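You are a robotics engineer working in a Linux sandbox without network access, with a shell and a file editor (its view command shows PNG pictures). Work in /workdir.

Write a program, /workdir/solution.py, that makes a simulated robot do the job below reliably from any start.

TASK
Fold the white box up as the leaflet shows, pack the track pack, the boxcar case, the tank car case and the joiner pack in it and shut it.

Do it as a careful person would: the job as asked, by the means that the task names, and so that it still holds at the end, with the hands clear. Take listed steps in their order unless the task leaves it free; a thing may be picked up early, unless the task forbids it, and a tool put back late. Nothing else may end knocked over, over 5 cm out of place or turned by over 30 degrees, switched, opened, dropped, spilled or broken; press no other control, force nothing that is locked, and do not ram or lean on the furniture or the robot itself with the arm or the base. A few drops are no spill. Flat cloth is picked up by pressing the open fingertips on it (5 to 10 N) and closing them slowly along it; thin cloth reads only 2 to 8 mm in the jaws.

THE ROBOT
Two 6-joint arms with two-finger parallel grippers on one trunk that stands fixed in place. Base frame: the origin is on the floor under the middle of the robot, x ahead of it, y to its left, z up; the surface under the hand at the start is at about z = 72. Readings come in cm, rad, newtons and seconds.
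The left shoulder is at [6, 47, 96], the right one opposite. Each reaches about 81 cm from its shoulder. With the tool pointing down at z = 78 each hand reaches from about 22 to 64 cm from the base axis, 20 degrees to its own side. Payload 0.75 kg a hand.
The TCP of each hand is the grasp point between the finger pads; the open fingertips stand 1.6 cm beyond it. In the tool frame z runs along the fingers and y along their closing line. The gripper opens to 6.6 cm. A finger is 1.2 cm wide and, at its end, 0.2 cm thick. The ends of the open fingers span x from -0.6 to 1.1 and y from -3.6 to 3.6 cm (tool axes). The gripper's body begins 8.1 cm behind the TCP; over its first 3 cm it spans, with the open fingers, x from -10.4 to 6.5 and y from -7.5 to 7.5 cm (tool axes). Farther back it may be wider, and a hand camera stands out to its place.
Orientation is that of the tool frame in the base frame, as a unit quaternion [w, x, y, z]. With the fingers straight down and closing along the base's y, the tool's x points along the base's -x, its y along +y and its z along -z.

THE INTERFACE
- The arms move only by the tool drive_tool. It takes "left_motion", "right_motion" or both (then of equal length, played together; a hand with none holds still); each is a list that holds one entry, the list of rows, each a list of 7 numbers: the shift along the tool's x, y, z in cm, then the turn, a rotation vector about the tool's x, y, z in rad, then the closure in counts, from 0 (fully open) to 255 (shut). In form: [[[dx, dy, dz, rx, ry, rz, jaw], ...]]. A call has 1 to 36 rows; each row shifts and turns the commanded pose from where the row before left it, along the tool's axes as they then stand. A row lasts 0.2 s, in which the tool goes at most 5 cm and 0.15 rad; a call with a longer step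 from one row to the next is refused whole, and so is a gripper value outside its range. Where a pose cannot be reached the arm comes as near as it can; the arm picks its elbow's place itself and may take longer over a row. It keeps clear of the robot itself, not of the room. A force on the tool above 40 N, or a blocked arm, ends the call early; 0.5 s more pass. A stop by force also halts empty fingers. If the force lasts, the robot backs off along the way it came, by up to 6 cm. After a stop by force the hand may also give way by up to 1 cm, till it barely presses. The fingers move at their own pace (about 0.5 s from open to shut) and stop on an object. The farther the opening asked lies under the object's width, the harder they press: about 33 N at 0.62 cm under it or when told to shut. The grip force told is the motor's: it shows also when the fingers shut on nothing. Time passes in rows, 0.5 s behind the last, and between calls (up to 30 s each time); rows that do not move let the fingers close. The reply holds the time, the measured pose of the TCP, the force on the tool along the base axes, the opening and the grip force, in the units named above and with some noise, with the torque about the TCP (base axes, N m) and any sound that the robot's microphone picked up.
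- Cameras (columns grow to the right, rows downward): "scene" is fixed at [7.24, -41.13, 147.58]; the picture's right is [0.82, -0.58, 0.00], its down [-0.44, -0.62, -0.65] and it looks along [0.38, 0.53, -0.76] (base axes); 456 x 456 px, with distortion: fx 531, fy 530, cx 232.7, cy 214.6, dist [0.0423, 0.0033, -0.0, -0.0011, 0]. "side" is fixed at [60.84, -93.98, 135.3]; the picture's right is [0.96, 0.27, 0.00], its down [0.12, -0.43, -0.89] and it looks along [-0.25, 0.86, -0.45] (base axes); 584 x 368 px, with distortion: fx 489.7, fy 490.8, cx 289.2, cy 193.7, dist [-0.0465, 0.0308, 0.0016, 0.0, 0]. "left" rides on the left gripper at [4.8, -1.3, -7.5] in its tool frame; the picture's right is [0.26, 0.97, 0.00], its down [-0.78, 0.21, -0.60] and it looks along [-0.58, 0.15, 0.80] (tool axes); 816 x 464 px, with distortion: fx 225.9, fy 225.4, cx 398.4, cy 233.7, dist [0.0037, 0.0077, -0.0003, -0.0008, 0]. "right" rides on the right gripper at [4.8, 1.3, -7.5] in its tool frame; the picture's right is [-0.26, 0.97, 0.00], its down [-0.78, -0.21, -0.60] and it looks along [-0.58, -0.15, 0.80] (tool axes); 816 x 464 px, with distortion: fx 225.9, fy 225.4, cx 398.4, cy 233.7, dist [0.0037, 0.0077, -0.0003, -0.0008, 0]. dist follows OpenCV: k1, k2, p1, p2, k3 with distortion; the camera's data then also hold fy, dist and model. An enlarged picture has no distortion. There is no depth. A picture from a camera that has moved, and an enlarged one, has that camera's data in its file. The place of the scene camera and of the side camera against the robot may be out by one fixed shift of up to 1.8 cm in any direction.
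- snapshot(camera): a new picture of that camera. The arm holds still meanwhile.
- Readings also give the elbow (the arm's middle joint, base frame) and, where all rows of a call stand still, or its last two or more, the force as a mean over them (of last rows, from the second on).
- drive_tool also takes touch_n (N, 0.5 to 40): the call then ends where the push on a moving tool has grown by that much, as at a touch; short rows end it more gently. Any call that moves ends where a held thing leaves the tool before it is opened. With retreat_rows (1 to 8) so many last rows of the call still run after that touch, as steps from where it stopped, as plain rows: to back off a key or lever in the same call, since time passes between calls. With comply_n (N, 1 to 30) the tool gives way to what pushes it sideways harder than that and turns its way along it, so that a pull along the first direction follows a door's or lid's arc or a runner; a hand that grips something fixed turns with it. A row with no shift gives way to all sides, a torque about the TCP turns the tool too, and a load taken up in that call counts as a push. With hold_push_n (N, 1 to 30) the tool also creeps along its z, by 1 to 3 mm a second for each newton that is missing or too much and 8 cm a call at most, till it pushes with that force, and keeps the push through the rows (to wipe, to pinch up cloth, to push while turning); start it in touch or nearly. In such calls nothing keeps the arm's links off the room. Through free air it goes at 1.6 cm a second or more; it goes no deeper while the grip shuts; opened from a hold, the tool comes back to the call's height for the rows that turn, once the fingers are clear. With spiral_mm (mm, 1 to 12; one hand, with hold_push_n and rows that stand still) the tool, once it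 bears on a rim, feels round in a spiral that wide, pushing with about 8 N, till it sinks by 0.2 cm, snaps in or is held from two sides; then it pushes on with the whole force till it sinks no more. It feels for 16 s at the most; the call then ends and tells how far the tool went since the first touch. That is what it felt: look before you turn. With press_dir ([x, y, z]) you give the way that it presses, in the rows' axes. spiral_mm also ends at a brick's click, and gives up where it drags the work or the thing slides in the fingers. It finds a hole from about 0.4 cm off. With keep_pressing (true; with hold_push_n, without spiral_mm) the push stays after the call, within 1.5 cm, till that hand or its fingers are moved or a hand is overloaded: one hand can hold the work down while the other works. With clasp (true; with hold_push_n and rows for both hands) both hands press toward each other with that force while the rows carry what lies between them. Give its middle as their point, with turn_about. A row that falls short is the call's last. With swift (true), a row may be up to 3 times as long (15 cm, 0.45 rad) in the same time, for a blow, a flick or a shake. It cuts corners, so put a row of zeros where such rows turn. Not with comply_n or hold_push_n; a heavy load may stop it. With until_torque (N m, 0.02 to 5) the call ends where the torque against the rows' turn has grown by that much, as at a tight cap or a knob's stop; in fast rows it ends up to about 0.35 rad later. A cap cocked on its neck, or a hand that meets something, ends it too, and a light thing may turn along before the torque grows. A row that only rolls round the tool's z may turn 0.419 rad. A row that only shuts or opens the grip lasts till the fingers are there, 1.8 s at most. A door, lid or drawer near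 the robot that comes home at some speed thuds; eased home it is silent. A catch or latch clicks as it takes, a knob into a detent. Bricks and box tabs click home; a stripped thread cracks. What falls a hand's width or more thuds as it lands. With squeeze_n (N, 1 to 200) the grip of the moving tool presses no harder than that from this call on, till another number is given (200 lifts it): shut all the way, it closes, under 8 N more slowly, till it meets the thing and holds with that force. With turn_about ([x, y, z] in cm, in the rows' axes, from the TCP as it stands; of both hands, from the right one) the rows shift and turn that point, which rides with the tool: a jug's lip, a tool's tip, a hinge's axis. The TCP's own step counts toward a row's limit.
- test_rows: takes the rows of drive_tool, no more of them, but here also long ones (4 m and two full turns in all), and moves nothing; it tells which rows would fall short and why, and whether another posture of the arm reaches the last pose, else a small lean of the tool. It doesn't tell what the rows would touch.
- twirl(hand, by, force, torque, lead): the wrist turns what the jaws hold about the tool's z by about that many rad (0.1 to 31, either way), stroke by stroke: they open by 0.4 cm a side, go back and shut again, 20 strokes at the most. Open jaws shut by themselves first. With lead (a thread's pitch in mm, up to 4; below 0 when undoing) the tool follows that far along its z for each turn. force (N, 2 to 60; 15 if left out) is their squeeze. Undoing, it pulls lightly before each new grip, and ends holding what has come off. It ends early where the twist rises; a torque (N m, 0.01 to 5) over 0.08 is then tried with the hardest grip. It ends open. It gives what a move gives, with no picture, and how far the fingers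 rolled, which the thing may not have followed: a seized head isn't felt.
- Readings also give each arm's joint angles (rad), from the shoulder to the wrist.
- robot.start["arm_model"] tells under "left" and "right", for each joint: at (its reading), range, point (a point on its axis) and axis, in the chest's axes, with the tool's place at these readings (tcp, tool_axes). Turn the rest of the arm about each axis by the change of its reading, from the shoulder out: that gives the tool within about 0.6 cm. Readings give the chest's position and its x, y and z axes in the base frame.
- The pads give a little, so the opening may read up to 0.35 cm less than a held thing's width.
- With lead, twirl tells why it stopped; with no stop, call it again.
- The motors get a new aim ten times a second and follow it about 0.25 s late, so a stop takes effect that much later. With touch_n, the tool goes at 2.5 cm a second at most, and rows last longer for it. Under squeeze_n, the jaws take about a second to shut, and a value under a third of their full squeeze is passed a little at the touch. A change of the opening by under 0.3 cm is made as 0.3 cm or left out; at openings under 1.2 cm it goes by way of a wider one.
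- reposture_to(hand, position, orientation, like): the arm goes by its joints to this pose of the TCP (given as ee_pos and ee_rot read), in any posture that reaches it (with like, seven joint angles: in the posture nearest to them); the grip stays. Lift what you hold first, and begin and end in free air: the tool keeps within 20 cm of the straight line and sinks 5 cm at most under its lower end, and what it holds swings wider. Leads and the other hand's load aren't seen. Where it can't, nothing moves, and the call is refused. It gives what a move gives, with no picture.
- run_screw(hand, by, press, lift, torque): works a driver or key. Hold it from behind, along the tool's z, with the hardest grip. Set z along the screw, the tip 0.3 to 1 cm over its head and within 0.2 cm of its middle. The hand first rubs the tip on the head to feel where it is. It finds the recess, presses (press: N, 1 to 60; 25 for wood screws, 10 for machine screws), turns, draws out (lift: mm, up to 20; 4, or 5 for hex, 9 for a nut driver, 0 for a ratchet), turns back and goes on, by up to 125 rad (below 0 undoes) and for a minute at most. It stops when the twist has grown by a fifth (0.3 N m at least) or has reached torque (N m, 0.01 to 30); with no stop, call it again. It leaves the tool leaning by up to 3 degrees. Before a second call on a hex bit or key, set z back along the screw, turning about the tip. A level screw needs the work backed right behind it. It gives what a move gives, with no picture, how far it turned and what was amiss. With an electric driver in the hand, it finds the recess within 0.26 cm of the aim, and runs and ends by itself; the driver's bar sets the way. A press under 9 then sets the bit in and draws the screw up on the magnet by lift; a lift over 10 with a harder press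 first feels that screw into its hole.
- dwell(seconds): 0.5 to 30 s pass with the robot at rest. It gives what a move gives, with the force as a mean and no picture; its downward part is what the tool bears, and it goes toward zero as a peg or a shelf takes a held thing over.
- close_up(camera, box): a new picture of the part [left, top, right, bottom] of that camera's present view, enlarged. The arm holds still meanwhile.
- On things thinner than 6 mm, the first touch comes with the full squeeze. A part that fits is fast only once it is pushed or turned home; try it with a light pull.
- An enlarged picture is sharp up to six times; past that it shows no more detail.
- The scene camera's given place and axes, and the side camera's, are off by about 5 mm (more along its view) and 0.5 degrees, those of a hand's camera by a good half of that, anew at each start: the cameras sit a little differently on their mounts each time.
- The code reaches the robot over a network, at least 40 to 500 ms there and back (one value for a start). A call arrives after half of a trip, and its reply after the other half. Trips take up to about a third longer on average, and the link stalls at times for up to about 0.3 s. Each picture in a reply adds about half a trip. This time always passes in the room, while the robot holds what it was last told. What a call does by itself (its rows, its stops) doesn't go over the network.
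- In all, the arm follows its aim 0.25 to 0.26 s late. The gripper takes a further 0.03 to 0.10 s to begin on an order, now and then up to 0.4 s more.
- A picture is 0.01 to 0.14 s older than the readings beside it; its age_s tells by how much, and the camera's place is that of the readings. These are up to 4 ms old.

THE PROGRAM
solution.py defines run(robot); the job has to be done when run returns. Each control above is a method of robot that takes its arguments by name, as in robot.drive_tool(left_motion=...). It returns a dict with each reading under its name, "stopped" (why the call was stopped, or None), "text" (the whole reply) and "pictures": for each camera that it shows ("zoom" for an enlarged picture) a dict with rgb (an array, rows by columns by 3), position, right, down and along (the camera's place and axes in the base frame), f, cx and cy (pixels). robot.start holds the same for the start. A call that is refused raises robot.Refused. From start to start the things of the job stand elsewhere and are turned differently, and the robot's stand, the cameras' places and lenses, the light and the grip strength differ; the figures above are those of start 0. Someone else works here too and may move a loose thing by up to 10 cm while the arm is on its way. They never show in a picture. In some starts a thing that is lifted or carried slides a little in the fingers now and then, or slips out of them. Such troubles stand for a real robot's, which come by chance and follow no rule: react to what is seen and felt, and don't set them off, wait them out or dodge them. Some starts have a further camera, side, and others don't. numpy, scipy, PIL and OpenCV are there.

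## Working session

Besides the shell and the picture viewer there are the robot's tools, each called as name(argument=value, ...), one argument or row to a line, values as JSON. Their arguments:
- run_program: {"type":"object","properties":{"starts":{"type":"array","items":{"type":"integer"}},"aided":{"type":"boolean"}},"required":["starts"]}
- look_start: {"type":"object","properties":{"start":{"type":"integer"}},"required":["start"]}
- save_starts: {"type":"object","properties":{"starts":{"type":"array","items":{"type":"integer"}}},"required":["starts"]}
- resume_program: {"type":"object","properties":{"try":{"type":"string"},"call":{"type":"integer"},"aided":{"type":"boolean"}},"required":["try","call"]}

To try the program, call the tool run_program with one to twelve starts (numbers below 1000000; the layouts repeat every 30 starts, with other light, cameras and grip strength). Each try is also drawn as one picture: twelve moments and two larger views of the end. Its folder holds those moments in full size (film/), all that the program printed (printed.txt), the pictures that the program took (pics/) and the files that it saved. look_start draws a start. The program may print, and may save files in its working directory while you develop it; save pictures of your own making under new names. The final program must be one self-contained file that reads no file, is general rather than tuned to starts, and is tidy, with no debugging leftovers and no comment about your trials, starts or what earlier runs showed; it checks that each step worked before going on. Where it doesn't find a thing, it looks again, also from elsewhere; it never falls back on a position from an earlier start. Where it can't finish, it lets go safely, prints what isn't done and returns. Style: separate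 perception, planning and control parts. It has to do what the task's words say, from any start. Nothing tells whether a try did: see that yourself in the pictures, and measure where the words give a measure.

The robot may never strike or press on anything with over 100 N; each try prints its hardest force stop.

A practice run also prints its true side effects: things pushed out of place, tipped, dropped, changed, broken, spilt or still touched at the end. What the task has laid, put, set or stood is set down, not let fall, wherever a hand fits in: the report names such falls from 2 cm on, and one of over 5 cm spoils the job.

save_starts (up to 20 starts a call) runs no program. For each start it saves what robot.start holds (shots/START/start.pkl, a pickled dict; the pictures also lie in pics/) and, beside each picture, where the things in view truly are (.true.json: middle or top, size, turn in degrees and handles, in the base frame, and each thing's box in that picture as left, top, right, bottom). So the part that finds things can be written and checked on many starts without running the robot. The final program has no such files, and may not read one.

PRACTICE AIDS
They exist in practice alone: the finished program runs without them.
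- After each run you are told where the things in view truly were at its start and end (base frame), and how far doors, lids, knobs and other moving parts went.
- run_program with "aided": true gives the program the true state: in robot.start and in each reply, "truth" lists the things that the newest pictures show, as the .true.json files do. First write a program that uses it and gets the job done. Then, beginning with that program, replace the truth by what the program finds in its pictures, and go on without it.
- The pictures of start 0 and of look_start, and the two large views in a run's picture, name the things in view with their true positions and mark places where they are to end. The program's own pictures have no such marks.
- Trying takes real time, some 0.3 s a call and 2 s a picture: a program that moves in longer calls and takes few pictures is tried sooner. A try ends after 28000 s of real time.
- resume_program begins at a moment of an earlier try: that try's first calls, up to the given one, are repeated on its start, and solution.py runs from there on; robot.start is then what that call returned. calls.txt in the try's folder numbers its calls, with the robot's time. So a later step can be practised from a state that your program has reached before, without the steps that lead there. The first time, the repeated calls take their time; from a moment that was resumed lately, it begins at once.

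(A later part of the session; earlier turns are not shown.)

run_program(
  starts=[104,119,93,101,116,111,114,112,91,113],
  aided=true,
)

```text
start 104: the program ran to its end; ended at 2959 s after 1130 calls; force stops 5, the hardest at 40 N; side effects: swap board was pushed out of place; picture: runs/068_start104/film.png
truly, at the start (base frame, cm): white box middle [31.1, 34.9, 72.1], turned -16.0 degrees; track pack middle [41.6, -2.2, 73.5], turned 73.0 degrees; white box inside top [31.2, 35.0, 72.2], turned -16.0 degrees; boxcar case middle [54.9, -6.8, 73.6], turned 74.0 degrees; tank car case middle [48.2, -4.5, 73.6], turned 67.0 degrees; joiner pack middle [35.0, 0.1, 73.6], turned 65.0 degrees; packing board middle [44.9, -3.4, 72.3], turned 71.0 degrees; white box right front ear middle [39.3, 21.0, 72.1], turned to -0.0 degrees (shut 90.0, open 0.0); white box front wall middle [28.1, 24.2, 72.1], turned to -0.0 degrees (shut 90.0, open 0.0); white box wall top middle [27.4, 21.5, 72.1], turned to -0.0 degrees (shut 90.0, open 0.0); white box inner wall middle [26.6, 18.8, 72.1], turned to -0.0 degrees (shut 90.0, open 0.0); white box right side middle [42.4, 31.7, 72.1], turned to 0.0 degrees (shut 90.0, open 0.0); white box left front ear middle [16.9, 27.3, 72.1], turned to -0.0 degrees (shut 90.0, open 0.0); white box left side middle [19.9, 38.1, 72.1], turned to -0.0 degrees (shut 90.0, open 0.0); white box right back ear middle [45.3, 42.3, 72.1], turned to 0.0 degrees (shut 90.0, open 0.0); white box back wall middle [34.1, 45.6, 72.1], turned to -0.0 degrees (shut 90.0, open 0.0)
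truly, at the end (base frame, cm): white box middle [33.4, 13.0, 72.1], turned -8.0 degrees; track pack middle [28.9, 14.2, 73.1], turned 81.0 degrees; white box inside top [33.4, 13.2, 72.2], turned -8.0 degrees; boxcar case middle [32.0, 11.6, 73.2], turned 81.0 degrees; tank car case middle [37.3, 10.1, 73.2], turned 78.0 degrees; joiner pack middle [36.5, 17.2, 73.2], turned 172.0 degrees; white box left back ear middle [28.2, 22.0, 74.7], turned to 90.0 degrees (shut 90.0, open 0.0); white box back wall middle [34.5, 21.5, 74.7], turned to 89.2 degrees (shut 90.0, open 0.0); white box right back ear middle [40.8, 20.4, 74.7], turned to 89.6 degrees (shut 90.0, open 0.0); white box lid middle [33.5, 13.5, 77.1], turned to 92.4 degrees (shut 90.0, open 0.0); white box left lid wing middle [25.0, 14.3, 75.0], turned to 97.2 degrees (shut 90.0, open 0.0); white box left side middle [24.4, 14.2, 74.7], turned to 90.1 degrees (shut 90.0, open 0.0); packing board middle [47.3, -8.3, 72.3], turned 68.0 degrees; swap meet box leaflet middle [65.4, 37.9, 85.3], turned -87.0 degrees; white box right lid wing middle [41.9, 12.0, 75.0], turned to 95.6 degrees (shut 90.0, open 0.0)
truly, parts that move: white box right front ear turns from 90 (shut) to 0 (open) degrees: -0 at the start, -28.7 to 155.2 on the way, 89.6 at the end; white box front wall turns from 90 (shut) to 0 (open) degrees: -0 at the start, -1.6 to 90.5 on the way, 89.5 at the end; white box wall top turns from 90 (shut) to 0 (open) degrees: -0 at the start, -0.2 to 102.3 on the way, 88.3 at the end; white box inner wall turns from 90 (shut) to 0 (open) degrees: -0 at the start, -0.1 to 105.5 on the way, 90.9 at the end; white box right side turns from 90 (shut) to 0 (open) degrees: 0 at the start, 0 to 151.1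 on the way, 89.4 at the end; white box left front ear turns from 90 (shut) to 0 (open) degrees: -0 at the start, -56.7 to 154.2 on the way, 89.6 at the end; white box left side turns from 90 (shut) to 0 (open) degrees: -0 at the start, -0 to 155.5 on the way, 90.1 at the end; white box right back ear turns from 90 (shut) to 0 (open) degrees: 0 at the start, -28.7 to 154.9 on the way, 89.6 at the end
Trying to find the box: the views of the flat box do not agree
Trying to make room: the board did not give way
Trying to make room: the board did not give way
Trying to raise the right side wall: stopped in row 4 (left hand): the force on the tool passed its limit at 40 N (the readings are from after the stop); the commanded pose is now the measured one
Trying to raise the right side wall: stopped in row 4 (left hand): the force on the tool passed its limit at 40 N (the readings are from after the stop); the commanded pose is now the measured one
Trying to raise the right side wall: stopped in row 4 (left hand): the force on the tool passed its limit at 40 N (the readings are from after the stop); the commanded pose is now the measured one
Trying to raise the right side wall: stopped in row 4 (left hand): the force on the tool passed its limit at 40 N (the readings are from after the stop); the commanded pose is now the measured one
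Trying to raise the right side wall: stopped in row 1 (left hand): the force on the tool passed its limit at 40 N (the readings are from after the stop); the commanded pose is now the measured one
undone []

start 119: the program ran to its end; ended at 3345 s after 1222 calls; force stops 9, the hardest at 62 N; side effects: none; picture: runs/068_start119/film.png
truly, at the start (base frame, cm): white box middle [42.8, 32.2, 72.1], turned 0.0 degrees; track pack middle [39.5, -4.2, 73.5], turned 49.0 degrees; white box inside top [42.8, 32.3, 72.2], turned 0.0 degrees; boxcar case middle [49.7, -13.7, 73.6], turned 50.0 degrees; tank car case middle [44.6, -9.0, 73.6], turned 43.0 degrees; joiner pack middle [34.4, 0.6, 73.6], turned 41.0 degrees; packing board middle [42.1, -6.6, 72.3], turned 47.0 degrees; white box wall top middle [42.7, 18.3, 72.1], turned to -0.0 degrees (shut 90.0, open 0.0); white box front wall middle [42.8, 21.1, 72.1], turned to -0.0 degrees (shut 90.0, open 0.0); white box inner wall middle [42.7, 15.5, 72.1], turned to 0.0 degrees (shut 90.0, open 0.0); white box left front ear middle [31.1, 21.1, 72.1], turned to -0.0 degrees (shut 90.0, open 0.0); white box left side middle [31.1, 32.3, 72.1], turned to -0.0 degrees (shut 90.0, open 0.0); white box right front ear middle [54.4, 20.9, 72.1], turned to -0.0 degrees (shut 90.0, open 0.0); white box right side middle [54.6, 32.1, 72.1], turned to -0.0 degrees (shut 90.0, open 0.0); white box back wall middle [42.9, 43.3, 72.1], turned to -0.0 degrees (shut 90.0, open 0.0); white box left back ear middle [31.3, 43.3, 72.1], turned to 0.0 degrees (shut 90.0, open 0.0)
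truly, at the end (base frame, cm): white box middle [31.4, 15.3, 72.1], turned 7.0 degrees; track pack middle [26.7, 13.9, 73.1], turned -80.0 degrees; white box inside top [31.4, 15.4, 72.2], turned 7.0 degrees; boxcar case middle [31.0, 11.5, 73.2], turned 101.0 degrees; tank car case middle [36.0, 12.1, 73.2], turned -79.0 degrees; joiner pack middle [33.8, 19.4, 73.2], turned -173.0 degrees; white box lid flap middle [27.9, 45.1, 79.7], turned to 48.1 degrees (shut 90.0, open 0.0); white box right lid wing middle [37.3, 37.3, 77.4], turned to 99.7 degrees (shut 90.0, open 0.0); white box lid middle [28.9, 36.5, 75.4], turned to 6.0 degrees (shut 90.0, open 0.0); white box left lid wing middle [20.4, 35.3, 77.4], turned to 95.3 degrees (shut 90.0, open 0.0); white box back wall middle [30.1, 26.3, 72.6], turned to 10.6 degrees (shut 90.0, open 0.0); white box right back ear middle [36.7, 24.2, 74.7], turned to 90.7 degrees (shut 90.0, open 0.0); white box left back ear middle [24.1, 22.8, 74.7], turned to 89.7 degrees (shut 90.0, open 0.0); packing board middle [40.5, -9.2, 72.3], turned 53.0 degrees; white box right side middle [40.4, 16.4, 74.7], turned to 89.3 degrees (shut 90.0, open 0.0); white box left side middle [22.3, 14.3, 74.7], turned to 89.2 degrees (shut 90.0, open 0.0)
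truly, parts that move: white box wall top turns from 90 (shut) to 0 (open) degrees: -0 at the start, -0.3 to 101.8 on the way, 90.1 at the end; white box front wall turns from 90 (shut) to 0 (open) degrees: -0 at the start, -2.4 to 90.5 on the way, 89.5 at the end; white box inner wall turns from 90 (shut) to 0 (open) degrees: 0 at the start, 0 to 99.8 on the way, 89.1 at the end; white box left front ear turns from 90 (shut) to 0 (open) degrees: -0 at the start, -42.3 to 157.2 on the way, 89.6 at the end; white box left side turns from 90 (shut) to 0 (open) degrees: -0 at the start, -0 to 152.5 on the way, 89.2 at the end; white box right front ear turns from 90 (shut) to 0 (open) degrees: -0 at the start, -40.3 to 155.1 on the way, 89.6 at the end; white box right side turns from 90 (shut) to 0 (open) degrees: -0 at the start, -0 to 151.3 on the way, 89.3 at the end; white box back wall turns from 90 (shut) to 0 (open) degrees: -0 at the start, -1.5 to 38.4 on the way, 10.6 at the end
Trying to shut the lid: stopped in row 6 (left hand): the force on the tool passed its limit at 62 N (the readings are from after the stop); the commanded pose is now the measured one
Trying to shut the lid: stopped in row 5 (left hand): the force on the tool passed its limit at 40 N (the readings are from after the stop); the commanded pose is now the measured one
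Trying to shut the lid: stopped in row 6 (left hand): the force on the tool passed its limit at 40 N (the readings are from after the stop); the commanded pose is now the measured one
Trying to shut the lid: stopped in row 5 (left hand): the force on the tool passed its limit at 40 N (the readings are from after the stop); the commanded pose is now the measured one
Trying to shut the lid: stopped in row 5 (left hand): the force on the tool passed its limit at 40 N (the readings are from after the stop); the commanded pose is now the measured one
Trying to shut the lid: stopped in row 6 (left hand): the force on the tool passed its limit at 46 N (the readings are from after the stop); the commanded pose is now the measured one
Trying to shut the lid: stopped in row 6 (left hand): the force on the tool passed its limit at 47 N (the readings are from after the stop); the commanded pose is now the measured one
Trying to shut the lid: stopped in row 6 (left hand): the force on the tool passed its limit at 58 N (the readings are from after the stop); the commanded pose is now the measured one
Trying to shut the lid: stopped in row 6 (left hand): the force on the tool passed its limit at 52 N (the readings are from after the stop); the commanded pose is now the measured one
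undone ['shut the lid']

start 93: the program ran to its end; ended at 2599 s after 1017 calls; force stops 0; side effects: none; picture: runs/068_start93/film.png
truly, at the start (base frame, cm): white box middle [47.4, 24.8, 72.1], turned -11.0 degrees; track pack middle [47.5, -4.9, 73.5], turned -97.0 degrees; white box inside top [47.4, 25.0, 72.2], turned -11.0 degrees; boxcar case middle [33.6, -2.7, 73.6], turned -96.0 degrees; tank car case middle [40.6, -3.8, 73.6], turned -103.0 degrees; joiner pack middle [54.4, -6.0, 73.6], turned -105.0 degrees; white box left side middle [35.9, 27.1, 72.1], turned to 0.0 degrees (shut 90.0, open 0.0); white box left front ear middle [33.8, 16.1, 72.1], turned to -0.0 degrees (shut 90.0, open 0.0); packing board middle [44.0, -4.4, 72.3], turned -99.0 degrees; white box front wall middle [45.2, 14.0, 72.1], turned to -0.0 degrees (shut 90.0, open 0.0); white box wall top middle [44.7, 11.2, 72.1], turned to -0.0 degrees (shut 90.0, open 0.0); white box left back ear middle [38.0, 37.9, 72.1], turned to 0.0 degrees (shut 90.0, open 0.0); white box inner wall middle [44.2, 8.4, 72.1], turned to -0.0 degrees (shut 90.0, open 0.0); white box back wall middle [49.5, 35.7, 72.1], turned to -0.0 degrees (shut 90.0, open 0.0); white box right side middle [58.9, 22.6, 72.1], turned to 0.0 degrees (shut 90.0, open 0.0); white box right front ear middle [56.7, 11.7, 72.1], turned to -0.0 degrees (shut 90.0, open 0.0)
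truly, at the end (base frame, cm): white box middle [28.5, 12.6, 72.1], turned 0.0 degrees; track pack middle [23.3, 12.7, 73.1], turned -88.0 degrees; boxcar case middle [27.0, 9.7, 73.2], turned -87.0 degrees; tank car case middle [32.7, 9.8, 73.2], turned -88.0 degrees; joiner pack middle [31.0, 17.7, 73.2], turned 1.0 degrees; white box back wall middle [28.4, 21.2, 74.7], turned to 87.8 degrees (shut 90.0, open 0.0); white box right back ear middle [34.8, 20.9, 74.7], turned to 89.5 degrees (shut 90.0, open 0.0); white box left back ear middle [22.1, 20.8, 74.7], turned to 89.6 degrees (shut 90.0, open 0.0); white box lid middle [28.5, 13.2, 77.0], turned to 94.1 degrees (shut 90.0, open 0.0); packing board middle [43.5, -7.7, 72.3], turned -99.0 degrees; white box right lid wing middle [36.9, 12.9, 75.0], turned to 98.4 degrees (shut 90.0, open 0.0); white box left lid wing middle [20.0, 12.8, 75.0], turned to 96.4 degrees (shut 90.0, open 0.0); white box right side middle [37.6, 12.7, 74.7], turned to 89.9 degrees (shut 90.0, open 0.0); white box left side middle [19.4, 12.6, 74.7], turned to 89.5 degrees (shut 90.0, open 0.0)
truly, parts that move: white box left side turns from 90 (shut) to 0 (open) degrees: 0 at the start, 0 to 149.7 on the way, 89.5 at the end; white box left front ear turns from 90 (shut) to 0 (open) degrees: -0 at the start, -30.9 to 156.9 on the way, 89.6 at the end; white box front wall turns from 90 (shut) to 0 (open) degrees: -0 at the start, -4.5 to 90.5 on the way, 89.5 at the end; white box wall top turns from 90 (shut) to 0 (open) degrees: -0 at the start, -0.2 to 102 on the way, 88 at the end; white box left back ear turns from 90 (shut) to 0 (open) degrees: 0 at the start, -30.8 to 154.3 on the way, 89.6 at the end; white box inner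 wall turns from 90 (shut) to 0 (open) degrees: -0 at the start, -0.1 to 105.6 on the way, 91.2 at the end; white box back wall turns from 90 (shut) to 0 (open) degrees: -0 at the start, -1.6 to 90.5 on the way, 87.8 at the end; white box right side turns from 90 (shut) to 0 (open) degrees: 0 at the start, 0 to 152.2 on the way, 89.9 at the end
undone []

start 101: the program ran to its end; ended at 3311 s after 1201 calls; force stops 0; side effects: none; picture: runs/068_start101/film.png
truly, at the start (base frame, cm): white box middle [37.3, 34.9, 72.1], turned 32.0 degrees; track pack middle [37.2, -4.4, 73.5], turned 117.0 degrees; white box inside top [37.2, 35.0, 72.2], turned 32.0 degrees; boxcar case middle [49.9, 1.6, 73.6], turned 118.0 degrees; tank car case middle [43.6, -1.4, 73.6], turned 111.0 degrees; joiner pack middle [30.9, -7.4, 73.6], turned 109.0 degrees; packing board middle [40.4, -2.9, 72.3], turned 115.0 degrees; white box left side middle [27.4, 28.7, 72.1], turned to 0.0 degrees (shut 90.0, open 0.0); white box front wall middle [43.2, 25.6, 72.1], turned to -0.0 degrees (shut 90.0, open 0.0); white box left front ear middle [33.4, 19.3, 72.1], turned to -0.0 degrees (shut 90.0, open 0.0); white box back wall middle [31.4, 44.3, 72.1], turned to -0.0 degrees (shut 90.0, open 0.0); white box wall top middle [44.7, 23.2, 72.1], turned to -0.0 degrees (shut 90.0, open 0.0); white box left back ear middle [21.5, 38.0, 72.1], turned to 0.0 degrees (shut 90.0, open 0.0); white box right side middle [47.2, 41.2, 72.1], turned to -0.0 degrees (shut 90.0, open 0.0); white box inner wall middle [46.2, 20.8, 72.1], turned to 0.0 degrees (shut 90.0, open 0.0); white box right front ear middle [53.1, 31.7, 72.1], turned to -0.0 degrees (shut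 90.0, open 0.0)
truly, at the end (base frame, cm): white box middle [36.2, 10.8, 72.1], turned 12.0 degrees; track pack middle [31.6, 9.8, 73.1], turned 102.0 degrees; white box inside top [36.2, 10.9, 72.2], turned 12.0 degrees; boxcar case middle [36.0, 6.8, 73.2], turned 106.0 degrees; tank car case middle [41.1, 8.8, 73.2], turned 105.0 degrees; joiner pack middle [38.3, 15.7, 73.2], turned -169.0 degrees; white box back wall middle [34.4, 19.2, 74.7], turned to 87.4 degrees (shut 90.0, open 0.0); white box right back ear middle [40.7, 20.2, 74.7], turned to 89.4 degrees (shut 90.0, open 0.0); white box left back ear middle [28.3, 17.5, 74.7], turned to 89.4 degrees (shut 90.0, open 0.0); white box lid middle [36.1, 11.4, 78.0], turned to 87.3 degrees (shut 90.0, open 0.0); swap meet box leaflet middle [67.2, 40.5, 85.3], turned -87.0 degrees; packing board middle [42.2, -6.2, 72.3], turned 116.0 degrees; white box right lid wing middle [44.6, 12.7, 76.0], turned to 95.7 degrees (shut 90.0, open 0.0); white box left lid wing middle [27.9, 9.0, 76.0], turned to 96.4 degrees (shut 90.0, open 0.0); white box right side middle [45.2, 12.7, 74.7], turned to 89.2 degrees (shut 90.0, open 0.0); white box left front ear middle [31.9, 1.4, 74.7], turned to 89.6 degrees (shut 90.0, open 0.0)
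truly, parts that move: white box left side turns from 90 (shut) to 0 (open) degrees: 0 at the start, 0 to 146.7 on the way, 89.2 at the end; white box front wall turns from 90 (shut) to 0 (open) degrees: -0 at the start, -3 to 90.5 on the way, 89.5 at the end; white box left front ear turns from 90 (shut) to 0 (open) degrees: -0 at the start, -21.2 to 158.2 on the way, 89.6 at the end; white box back wall turns from 90 (shut) to 0 (open) degrees: -0 at the start, -1.1 to 90.5 on the way, 87.4 at the end; white box wall top turns from 90 (shut) to 0 (open) degrees: -0 at the start, -0.2 to 102.1 on the way, 89.1 at the end; white box left back ear turns from 90 (shut) to 0 (open) degrees: 0 at the start, -21.1 to 157.6 on the way, 89.4 at the end; white box right side turns from 90 (shut) to 0 (open) degrees: -0 at the start, -0 to 158.8 on the way, 89.2 at the end; white box inner wall turns from 90 (shut) to 0 (open) degrees: 0 at the start, -0.1 to 104.5 on the way, 90.1 at the end
Trying to shut the lid: the lid does not stay shut
Trying to shut the lid: the lid does not stay shut
Trying to shut the lid: the lid does not stay shut
Trying to shut the lid: the lid does not stay shut
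Trying to shut the lid: the lid does not stay shut
undone []

start 116: the program ran to its end; ended at 2311 s after 944 calls; force stops 0; side effects: none; picture: runs/068_start116/film.png
truly, at the start (base frame, cm): white box middle [40.8, 16.3, 72.1], turned 17.0 degrees; track pack middle [51.2, -24.0, 73.5], turned 107.0 degrees; white box inside top [40.8, 16.4, 72.2], turned 17.0 degrees; boxcar case middle [64.8, -20.4, 73.6], turned 108.0 degrees; tank car case middle [58.0, -22.2, 73.6], turned 101.0 degrees; joiner pack middle [44.4, -25.8, 73.6], turned 99.0 degrees; white box left front ear middle [33.0, 2.2, 72.1], turned to -0.0 degrees (shut 90.0, open 0.0); white box front wall middle [44.1, 5.7, 72.1], turned to -0.0 degrees (shut 90.0, open 0.0); white box left side middle [29.6, 12.8, 72.1], turned to 0.0 degrees (shut 90.0, open 0.0); white box wall top middle [44.9, 3.0, 72.1], turned to -0.0 degrees (shut 90.0, open 0.0); white box inner wall middle [45.7, 0.3, 72.1], turned to 0.0 degrees (shut 90.0, open 0.0); packing board middle [54.6, -23.1, 72.3], turned 105.0 degrees; white box left back ear middle [26.4, 23.4, 72.1], turned to 0.0 degrees (shut 90.0, open 0.0); white box right front ear middle [55.3, 9.1, 72.1], turned to -0.0 degrees (shut 90.0, open 0.0); white box back wall middle [37.6, 26.9, 72.1], turned to -0.0 degrees (shut 90.0, open 0.0); white box right side middle [52.0, 19.8, 72.1], turned to -0.0 degrees (shut 90.0, open 0.0)
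truly, at the end (base frame, cm): white box middle [39.5, -0.5, 72.1], turned -10.0 degrees; track pack middle [34.6, 0.5, 73.1], turned 79.0 degrees; white box inside top [39.5, -0.3, 72.2], turned -10.0 degrees; boxcar case middle [39.2, -2.5, 73.2], turned -99.0 degrees; tank car case middle [45.1, -3.1, 73.2], turned 89.0 degrees; joiner pack middle [42.9, 4.3, 73.2], turned -11.0 degrees; white box wall top middle [38.2, -8.6, 77.3], turned to 88.9 degrees (shut 90.0, open 0.0); white box left front ear middle [32.0, -7.6, 74.7], turned to 89.6 degrees (shut 90.0, open 0.0); white box front wall middle [38.1, -8.8, 74.7], turned to 89.5 degrees (shut 90.0, open 0.0); white box inner wall middle [38.2, -8.3, 74.7], turned to 90.3 degrees (shut 90.0, open 0.0); white box lid flap middle [38.3, -8.0, 74.7], turned to 86.8 degrees (shut 90.0, open 0.0); white box right front ear middle [44.3, -9.6, 74.7], turned to 89.6 degrees (shut 90.0, open 0.0); packing board middle [54.6, -23.1, 72.3], turned 105.0 degrees; white box lid middle [39.6, 0.0, 77.1], turned to 93.2 degrees (shut 90.0, open 0.0); white box left lid wing middle [31.1, 1.2, 75.0], turned to 94.3 degrees (shut 90.0, open 0.0); white box left side middle [30.5, 1.1, 74.7], turned to 89.4 degrees (shut 90.0, open 0.0)
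truly, parts that move: white box left front ear turns from 90 (shut) to 0 (open) degrees: -0 at the start, -38.5 to 157.6 on the way, 89.6 at the end; white box front wall turns from 90 (shut) to 0 (open) degrees: -0 at the start, -2.9 to 90.5 on the way, 89.5 at the end; white box left side turns from 90 (shut) to 0 (open) degrees: 0 at the start, 0 to 150.9 on the way, 89.4 at the end; white box wall top turns from 90 (shut) to 0 (open) degrees: -0 at the start, -0.3 to 101.2 on the way, 88.9 at the end; white box inner wall turns from 90 (shut) to 0 (open) degrees: 0 at the start, -0.1 to 96.4 on the way, 90.3 at the end; white box left back ear turns from 90 (shut) to 0 (open) degrees: 0 at the start, -38.5 to 155.8 on the way, 90 at the end; white box right front ear turns from 90 (shut) to 0 (open) degrees: -0 at the start, -34.8 to 156.1 on the way, 89.6 at the end; white box back wall turns from 90 (shut) to 0 (open) degrees: -0 at the start, -2.5 to 90.5 on the way, 88.3 at the end
undone []

start 111: the program ran to its end; ended at 2849 s after 1134 calls; force stops 0; side effects: none; picture: runs/068_start111/film.png
truly, at the start (base frame, cm): white box middle [45.4, 22.8, 72.1], turned -23.0 degrees; track pack middle [45.6, -8.9, 73.5], turned 118.0 degrees; white box inside top [45.5, 22.9, 72.2], turned -23.0 degrees; boxcar case middle [58.2, -2.8, 73.6], turned 119.0 degrees; tank car case middle [51.9, -5.9, 73.6], turned 112.0 degrees; joiner pack middle [39.4, -12.0, 73.6], turned 110.0 degrees; packing board middle [48.8, -7.4, 72.3], turned 116.0 degrees; white box left front ear middle [30.3, 17.1, 72.1], turned to -0.0 degrees (shut 90.0, open 0.0); white box wall top middle [40.0, 10.0, 72.1], turned to -0.0 degrees (shut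 90.0, open 0.0); white box front wall middle [41.1, 12.6, 72.1], turned to -0.0 degrees (shut 90.0, open 0.0); white box inner wall middle [38.9, 7.4, 72.1], turned to -0.0 degrees (shut 90.0, open 0.0); white box left side middle [34.7, 27.4, 72.1], turned to 0.0 degrees (shut 90.0, open 0.0); white box right front ear middle [51.8, 8.0, 72.1], turned to -0.0 degrees (shut 90.0, open 0.0); white box right side middle [56.2, 18.2, 72.1], turned to 0.0 degrees (shut 90.0, open 0.0); white box left back ear middle [39.0, 37.5, 72.1], turned to 0.0 degrees (shut 90.0, open 0.0); white box back wall middle [49.8, 33.0, 72.1], turned to -0.0 degrees (shut 90.0, open 0.0)
truly, at the end (base frame, cm): white box middle [33.0, 7.8, 72.1], turned 1.0 degrees; track pack middle [28.3, 7.7, 73.1], turned 92.0 degrees; white box inside top [33.0, 7.9, 72.2], turned 1.0 degrees; boxcar case middle [33.1, 5.4, 73.2], turned 91.0 degrees; tank car case middle [38.0, 6.0, 73.2], turned 92.0 degrees; joiner pack middle [35.4, 12.8, 73.2], turned -179.0 degrees; white box back wall middle [32.9, 16.3, 74.7], turned to 88.7 degrees (shut 90.0, open 0.0); white box left back ear middle [26.6, 16.0, 74.7], turned to 89.5 degrees (shut 90.0, open 0.0); white box right back ear middle [39.2, 16.1, 74.7], turned to 90.8 degrees (shut 90.0, open 0.0); white box wall top middle [33.2, -0.4, 77.3], turned to 88.4 degrees (shut 90.0, open 0.0); white box left front ear middle [27.0, -0.5, 74.7], turned to 89.6 degrees (shut 90.0, open 0.0); white box front wall middle [33.2, -0.7, 74.7], turned to 89.5 degrees (shut 90.0, open 0.0); white box inner wall middle [33.2, -0.1, 74.8], turned to 90.8 degrees (shut 90.0, open 0.0); packing board middle [48.8, -7.4, 72.3], turned 116.0 degrees; white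 box lid flap middle [33.2, 0.2, 74.5], turned to 86.6 degrees (shut 90.0, open 0.0); white box right front ear middle [39.4, -0.3, 74.7], turned to 89.6 degrees (shut 90.0, open 0.0)
truly, parts that move: white box left front ear turns from 90 (shut) to 0 (open) degrees: -0 at the start, -29.6 to 157 on the way, 89.6 at the end; white box wall top turns from 90 (shut) to 0 (open) degrees: -0 at the start, -0.3 to 101.8 on the way, 88.4 at the end; white box front wall turns from 90 (shut) to 0 (open) degrees: -0 at the start, -1.3 to 90.5 on the way, 89.5 at the end; white box inner wall turns from 90 (shut) to 0 (open) degrees: -0 at the start, -0.1 to 105.5 on the way, 90.8 at the end; white box left side turns from 90 (shut) to 0 (open) degrees: 0 at the start, 0 to 150.5 on the way, 89.4 at the end; white box right front ear turns from 90 (shut) to 0 (open) degrees: -0 at the start, -20.2 to 155.2 on the way, 89.6 at the end; white box right side turns from 90 (shut) to 0 (open) degrees: 0 at the start, 0 to 146.3 on the way, 89.5 at the end; white box left back ear turns from 90 (shut) to 0 (open) degrees: 0 at the start, -29.5 to 153.5 on the way, 89.5 at the end
undone []

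start 114: the program ran to its end; ended at 4048 s after 1519 calls; force stops 0; side effects: none; picture: runs/068_start114/film.png
truly, at the start (base frame, cm): white box middle [42.0, 7.1, 72.1], turned 14.0 degrees; track pack middle [50.9, -26.0, 73.5], turned 99.0 degrees; white box inside top [42.0, 7.2, 72.2], turned 14.0 degrees; boxcar case middle [64.8, -24.1, 73.6], turned 100.0 degrees; tank car case middle [57.9, -25.1, 73.6], turned 93.0 degrees; joiner pack middle [44.0, -26.9, 73.6], turned 91.0 degrees; packing board middle [54.4, -25.5, 72.3], turned 97.0 degrees; white box inner wall middle [45.9, -9.1, 72.1], turned to -0.0 degrees (shut 90.0, open 0.0); white box left side middle [30.6, 4.4, 72.1], turned to 0.0 degrees (shut 90.0, open 0.0); white box wall top middle [45.2, -6.4, 72.1], turned to -0.0 degrees (shut 90.0, open 0.0); white box left front ear middle [33.2, -6.5, 72.1], turned to -0.0 degrees (shut 90.0, open 0.0); white box front wall middle [44.6, -3.7, 72.1], turned to -0.0 degrees (shut 90.0, open 0.0); white box left back ear middle [28.1, 15.1, 72.1], turned to 0.0 degrees (shut 90.0, open 0.0); white box back wall middle [39.4, 17.9, 72.1], turned to -0.0 degrees (shut 90.0, open 0.0); white box right front ear middle [55.9, -1.0, 72.1], turned to -0.0 degrees (shut 90.0, open 0.0); white box left lid wing middle [26.3, 26.1, 72.1], turned to 0.0 degrees (shut 90.0, open 0.0)
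truly, at the end (base frame, cm): white box middle [42.6, -2.9, 72.1], turned -10.0 degrees; track pack middle [37.4, -1.9, 73.1], turned 79.0 degrees; white box inside top [42.6, -2.7, 72.2], turned -10.0 degrees; boxcar case middle [40.7, -4.3, 73.2], turned 76.0 degrees; tank car case middle [46.4, -5.9, 73.2], turned 80.0 degrees; joiner pack middle [45.7, 1.7, 73.2], turned -11.0 degrees; white box lid flap middle [41.5, -9.5, 86.4], turned to 29.8 degrees (shut 90.0, open 0.0); white box wall top middle [41.2, -11.0, 77.3], turned to 90.2 degrees (shut 90.0, open 0.0); white box left front ear middle [35.1, -10.0, 74.7], turned to 89.6 degrees (shut 90.0, open 0.0); white box front wall middle [41.2, -11.2, 74.7], turned to 89.5 degrees (shut 90.0, open 0.0); white box inner wall middle [41.3, -10.7, 74.7], turned to 89.0 degrees (shut 90.0, open 0.0); packing board middle [54.4, -25.5, 72.3], turned 97.0 degrees; white box right front ear middle [47.3, -12.0, 74.7], turned to 89.6 degrees (shut 90.0, open 0.0); white box left lid wing middle [34.3, -0.7, 80.2], turned to 97.0 degrees (shut 90.0, open 0.0); white box lid middle [42.9, -0.7, 81.7], turned to 62.2 degrees (shut 90.0, open 0.0); white box left side middle [33.6, -1.3, 74.7], turned to 89.3 degrees (shut 90.0, open 0.0)
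truly, parts that move: white box inner wall turns from 90 (shut) to 0 (open) degrees: -0 at the start, -0.2 to 96 on the way, 89 at the end; white box left side turns from 90 (shut) to 0 (open) degrees: 0 at the start, 0 to 152.9 on the way, 89.3 at the end; white box wall top turns from 90 (shut) to 0 (open) degrees: -0 at the start, -0.2 to 101.6 on the way, 90.2 at the end; white box left front ear turns from 90 (shut) to 0 (open) degrees: -0 at the start, -46.3 to 157.2 on the way, 89.6 at the end; white box front wall turns from 90 (shut) to 0 (open) degrees: -0 at the start, -1.8 to 90.6 on the way, 89.5 at the end; white box left back ear turns from 90 (shut) to 0 (open) degrees: 0 at the start, -46.3 to 156.5 on the way, 89.3 at the end; white box back wall turns from 90 (shut) to 0 (open) degrees: -0 at the start, -1.2 to 90.8 on the way, 84.4 at the end; white box right front ear turns from 90 (shut) to 0 (open) degrees: -0 at the start, -27.5 to 155.8 on the way, 89.6 at the end
Trying to shut the lid: the lid does not stay shut
Trying to shut the lid: the lid does not stay shut
Trying to shut the lid: the lid does not stay shut
Trying to shut the lid: the lid does not stay shut
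Trying to shut the lid: the lid does not stay shut
Trying to shut the lid: the lid does not stay shut
Trying to shut the lid: the lid does not stay shut
Trying to shut the lid: the lid does not stay shut
Trying to shut the lid: the lid does not stay shut
undone ['shut the lid']

start 112: the program ran to its end; ended at 3144 s after 1097 calls; force stops 0; side effects: none; picture: runs/068_start112/film.png
truly, at the start (base frame, cm): white box middle [48.7, 25.7, 72.1], turned 20.0 degrees; track pack middle [55.2, -9.5, 73.5], turned -106.0 degrees; white box inside top [48.7, 25.8, 72.2], turned 20.0 degrees; boxcar case middle [41.9, -5.1, 73.6], turned -105.0 degrees; tank car case middle [48.5, -7.3, 73.6], turned -112.0 degrees; joiner pack middle [61.8, -11.7, 73.6], turned -114.0 degrees; white box back wall middle [44.9, 36.0, 72.1], turned to -0.0 degrees (shut 90.0, open 0.0); white box left side middle [37.7, 21.6, 72.1], turned to 0.0 degrees (shut 90.0, open 0.0); white box left back ear middle [33.9, 31.9, 72.1], turned to 0.0 degrees (shut 90.0, open 0.0); white box front wall middle [52.6, 15.3, 72.1], turned to -0.0 degrees (shut 90.0, open 0.0); white box right side middle [59.7, 29.8, 72.1], turned to -0.0 degrees (shut 90.0, open 0.0); white box right back ear middle [55.8, 40.1, 72.1], turned to 0.0 degrees (shut 90.0, open 0.0); white box left front ear middle [41.7, 11.2, 72.1], turned to -0.0 degrees (shut 90.0, open 0.0); white box wall top middle [53.6, 12.6, 72.1], turned to 0.0 degrees (shut 90.0, open 0.0); white box lid middle [41.1, 46.1, 72.1], turned to 0.0 degrees (shut 90.0, open 0.0); white box left lid wing middle [30.9, 42.6, 72.1], turned to 0.0 degrees (shut 90.0, open 0.0)
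truly, at the end (base frame, cm): white box middle [36.8, 9.6, 72.1], turned 9.0 degrees; track pack middle [32.0, 7.9, 73.1], turned -76.0 degrees; white box inside top [36.8, 9.7, 72.2], turned 9.0 degrees; boxcar case middle [36.1, 6.0, 73.2], turned -77.0 degrees; tank car case middle [41.5, 7.1, 73.2], turned 104.0 degrees; joiner pack middle [38.4, 14.9, 73.2], turned 9.0 degrees; white box back wall middle [35.5, 18.1, 74.7], turned to 87.8 degrees (shut 90.0, open 0.0); white box left back ear middle [29.3, 16.8, 74.7], turned to 89.6 degrees (shut 90.0, open 0.0); white box right back ear middle [41.8, 18.7, 74.7], turned to 89.5 degrees (shut 90.0, open 0.0); packing board middle [51.1, -11.1, 72.3], turned -101.0 degrees; white box lid middle [36.7, 10.2, 77.0], turned to 94.3 degrees (shut 90.0, open 0.0); white box left front ear middle [32.0, 0.5, 74.7], turned to 89.6 degrees (shut 90.0, open 0.0); white box wall top middle [38.1, 1.5, 77.3], turned to 88.1 degrees (shut 90.0, open 0.0)
truly, parts that move: white box back wall turns from 90 (shut) to 0 (open) degrees: -0 at the start, -1.2 to 90.5 on the way, 87.8 at the end; white box left side turns from 90 (shut) to 0 (open) degrees: 0 at the start, 0 to 146.9 on the way, 89.5 at the end; white box left back ear turns from 90 (shut) to 0 (open) degrees: 0 at the start, -22 to 157.1 on the way, 89.6 at the end; white box front wall turns from 90 (shut) to 0 (open) degrees: -0 at the start, -3.5 to 90.5 on the way, 89.5 at the end; white box right side turns from 90 (shut) to 0 (open) degrees: -0 at the start, -0 to 157.3 on the way, 89.6 at the end; white box right back ear turns from 90 (shut) to 0 (open) degrees: 0 at the start, -49.5 to 156.8 on the way, 89.5 at the end; white box left front ear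 turns from 90 (shut) to 0 (open) degrees: -0 at the start, -22 to 156.7 on the way, 89.6 at the end; white box wall top turns from 90 (shut) to 0 (open) degrees: 0 at the start, -0.2 to 101.4 on the way, 88.1 at the end
undone []

start 91: the program ran to its end; ended at 2668 s after 1038 calls; force stops 0; side effects: none; picture: runs/068_start91/film.png
truly, at the start (base frame, cm): white box middle [41.6, 10.6, 72.1], turned 13.0 degrees; track pack middle [38.6, -19.7, 73.5], turned -62.0 degrees; white box inside top [41.6, 10.7, 72.2], turned 13.0 degrees; boxcar case middle [26.0, -25.7, 73.6], turned -61.0 degrees; tank car case middle [32.3, -22.7, 73.6], turned -68.0 degrees; joiner pack middle [45.0, -16.6, 73.6], turned -70.0 degrees; white box left front ear middle [32.7, -2.9, 72.1], turned to -0.0 degrees (shut 90.0, open 0.0); white box left side middle [30.2, 8.0, 72.1], turned to -0.0 degrees (shut 90.0, open 0.0); white box front wall middle [44.1, -0.2, 72.1], turned to -0.0 degrees (shut 90.0, open 0.0); white box wall top middle [44.7, -2.9, 72.1], turned to -0.0 degrees (shut 90.0, open 0.0); white box inner wall middle [45.3, -5.7, 72.1], turned to 0.0 degrees (shut 90.0, open 0.0); white box left back ear middle [27.8, 18.7, 72.1], turned to 0.0 degrees (shut 90.0, open 0.0); white box back wall middle [39.2, 21.4, 72.1], turned to -0.0 degrees (shut 90.0, open 0.0); white box right front ear middle [55.5, 2.3, 72.1], turned to -0.0 degrees (shut 90.0, open 0.0); white box right side middle [53.1, 13.2, 72.1], turned to -0.0 degrees (shut 90.0, open 0.0); packing board middle [35.5, -21.2, 72.3], turned -64.0 degrees
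truly, at the end (base frame, cm): white box middle [37.6, 3.4, 72.1], turned -3.0 degrees; track pack middle [32.7, 3.9, 73.1], turned -93.0 degrees; white box inside top [37.6, 3.5, 72.2], turned -3.0 degrees; boxcar case middle [36.1, 1.6, 73.2], turned -93.0 degrees; tank car case middle [41.8, 1.1, 73.2], turned -94.0 degrees; joiner pack middle [40.3, 8.3, 73.2], turned -3.0 degrees; packing board middle [35.5, -21.3, 72.3], turned -65.0 degrees; white box wall top middle [37.2, -4.8, 77.3], turned to 89.2 degrees (shut 90.0, open 0.0); white box left front ear middle [31.0, -4.5, 74.7], turned to 89.6 degrees (shut 90.0, open 0.0); white box front wall middle [37.2, -5.0, 74.7], turned to 89.5 degrees (shut 90.0, open 0.0); white box inner wall middle [37.2, -4.5, 74.7], turned to 90.0 degrees (shut 90.0, open 0.0); white box lid flap middle [37.2, -4.2, 74.5], turned to 86.8 degrees (shut 90.0, open 0.0); white box right front ear middle [43.4, -5.1, 74.7], turned to 89.6 degrees (shut 90.0, open 0.0); white box left back ear middle [31.6, 12.0, 74.7], turned to 89.6 degrees (shut 90.0, open 0.0); white box back wall middle [38.0, 11.9, 74.7], turned to 88.9 degrees (shut 90.0, open 0.0)
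truly, parts that move: white box left front ear turns from 90 (shut) to 0 (open) degrees: -0 at the start, -44.7 to 157.6 on the way, 89.6 at the end; white box left side turns from 90 (shut) to 0 (open) degrees: -0 at the start, -0 to 151.9 on the way, 89.4 at the end; white box front wall turns from 90 (shut) to 0 (open) degrees: -0 at the start, -2.3 to 90.5 on the way, 89.5 at the end; white box wall top turns from 90 (shut) to 0 (open) degrees: -0 at the start, -0.2 to 101.9 on the way, 89.2 at the end; white box inner wall turns from 90 (shut) to 0 (open) degrees: 0 at the start, 0 to 105.5 on the way, 90 at the end; white box left back ear turns from 90 (shut) to 0 (open) degrees: 0 at the start, -44.6 to 157.1 on the way, 89.6 at the end; white box back wall turns from 90 (shut) to 0 (open) degrees: -0 at the start, -1.8 to 90.5 on the way, 88.9 at the end; white box right front ear turns from 90 (shut) to 0 (open) degrees: -0 at the start, -64.9 to 155.2 on the way, 89.6 at the end
Trying to pack the box: the tank car case is no longer where it was
undone []

start 113: the program ran to its end; ended at 2572 s after 973 calls; force stops 0; side effects: none; picture: runs/068_start113/film.png
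truly, at the start (base frame, cm): white box middle [48.2, 18.5, 72.1], turned -8.0 degrees; track pack middle [54.4, -15.3, 73.5], turned -91.0 degrees; white box inside top [48.2, 18.7, 72.2], turned -8.0 degrees; boxcar case middle [40.4, -14.6, 73.6], turned -90.0 degrees; tank car case middle [47.4, -15.0, 73.6], turned -97.0 degrees; joiner pack middle [61.4, -15.6, 73.6], turned -99.0 degrees; white box left front ear middle [35.1, 9.1, 72.1], turned to -0.0 degrees (shut 90.0, open 0.0); packing board middle [50.9, -15.1, 72.3], turned -93.0 degrees; white box left side middle [36.6, 20.1, 72.1], turned to 0.0 degrees (shut 90.0, open 0.0); white box front wall middle [46.7, 7.6, 72.1], turned to -0.0 degrees (shut 90.0, open 0.0); white box wall top middle [46.3, 4.8, 72.1], turned to -0.0 degrees (shut 90.0, open 0.0); white box inner wall middle [45.9, 2.0, 72.1], turned to -0.0 degrees (shut 90.0, open 0.0); white box left back ear middle [38.1, 31.0, 72.1], turned to 0.0 degrees (shut 90.0, open 0.0); white box back wall middle [49.7, 29.5, 72.1], turned to -0.0 degrees (shut 90.0, open 0.0); white box right front ear middle [58.3, 5.9, 72.1], turned to -0.0 degrees (shut 90.0, open 0.0); white box right side middle [59.8, 17.0, 72.1], turned to 0.0 degrees (shut 90.0, open 0.0)
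truly, at the end (base frame, cm): white box middle [40.3, 3.7, 72.1], turned -9.0 degrees; track pack middle [35.6, 4.4, 73.1], turned -99.0 degrees; white box inside top [40.4, 3.8, 72.2], turned -9.0 degrees; boxcar case middle [39.0, 1.8, 73.2], turned -101.0 degrees; tank car case middle [44.4, 0.5, 73.2], turned -101.0 degrees; joiner pack middle [43.6, 8.4, 73.2], turned -11.0 degrees; white box wall top middle [39.0, -4.4, 77.3], turned to 88.4 degrees (shut 90.0, open 0.0); packing board middle [50.9, -15.1, 72.3], turned -93.0 degrees; white box left front ear middle [32.9, -3.4, 74.7], turned to 89.6 degrees (shut 90.0, open 0.0); white box front wall middle [39.0, -4.7, 74.7], turned to 89.5 degrees (shut 90.0, open 0.0); white box inner wall middle [39.1, -4.2, 74.8], turned to 90.8 degrees (shut 90.0, open 0.0); white box lid flap middle [39.1, -3.8, 74.6], turned to 85.8 degrees (shut 90.0, open 0.0); white box right front ear middle [45.2, -5.4, 74.7], turned to 89.6 degrees (shut 90.0, open 0.0); white box left back ear middle [35.4, 12.9, 74.7], turned to 89.5 degrees (shut 90.0, open 0.0); white box back wall middle [41.7, 12.2, 74.7], turned to 87.8 degrees (shut 90.0, open 0.0)
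truly, parts that move: white box left front ear turns from 90 (shut) to 0 (open) degrees: -0 at the start, -40.4 to 156.8 on the way, 89.6 at the end; white box left side turns from 90 (shut) to 0 (open) degrees: 0 at the start, 0 to 152.2 on the way, 89.6 at the end; white box front wall turns from 90 (shut) to 0 (open) degrees: -0 at the start, -3.2 to 90.5 on the way, 89.5 at the end; white box wall top turns from 90 (shut) to 0 (open) degrees: -0 at the start, -0.2 to 101.8 on the way, 88.4 at the end; white box inner wall turns from 90 (shut) to 0 (open) degrees: -0 at the start, -0.2 to 105.2 on the way, 90.8 at the end; white box left back ear turns from 90 (shut) to 0 (open) degrees: 0 at the start, -40.4 to 156 on the way, 89.5 at the end; white box back wall turns from 90 (shut) to 0 (open) degrees: -0 at the start, -1.5 to 90.5 on the way, 87.8 at the end; white box right front ear turns from 90 (shut) to 0 (open) degrees: -0 at the start, -37.5 to 156 on the way, 89.6 at the end
undone []
```

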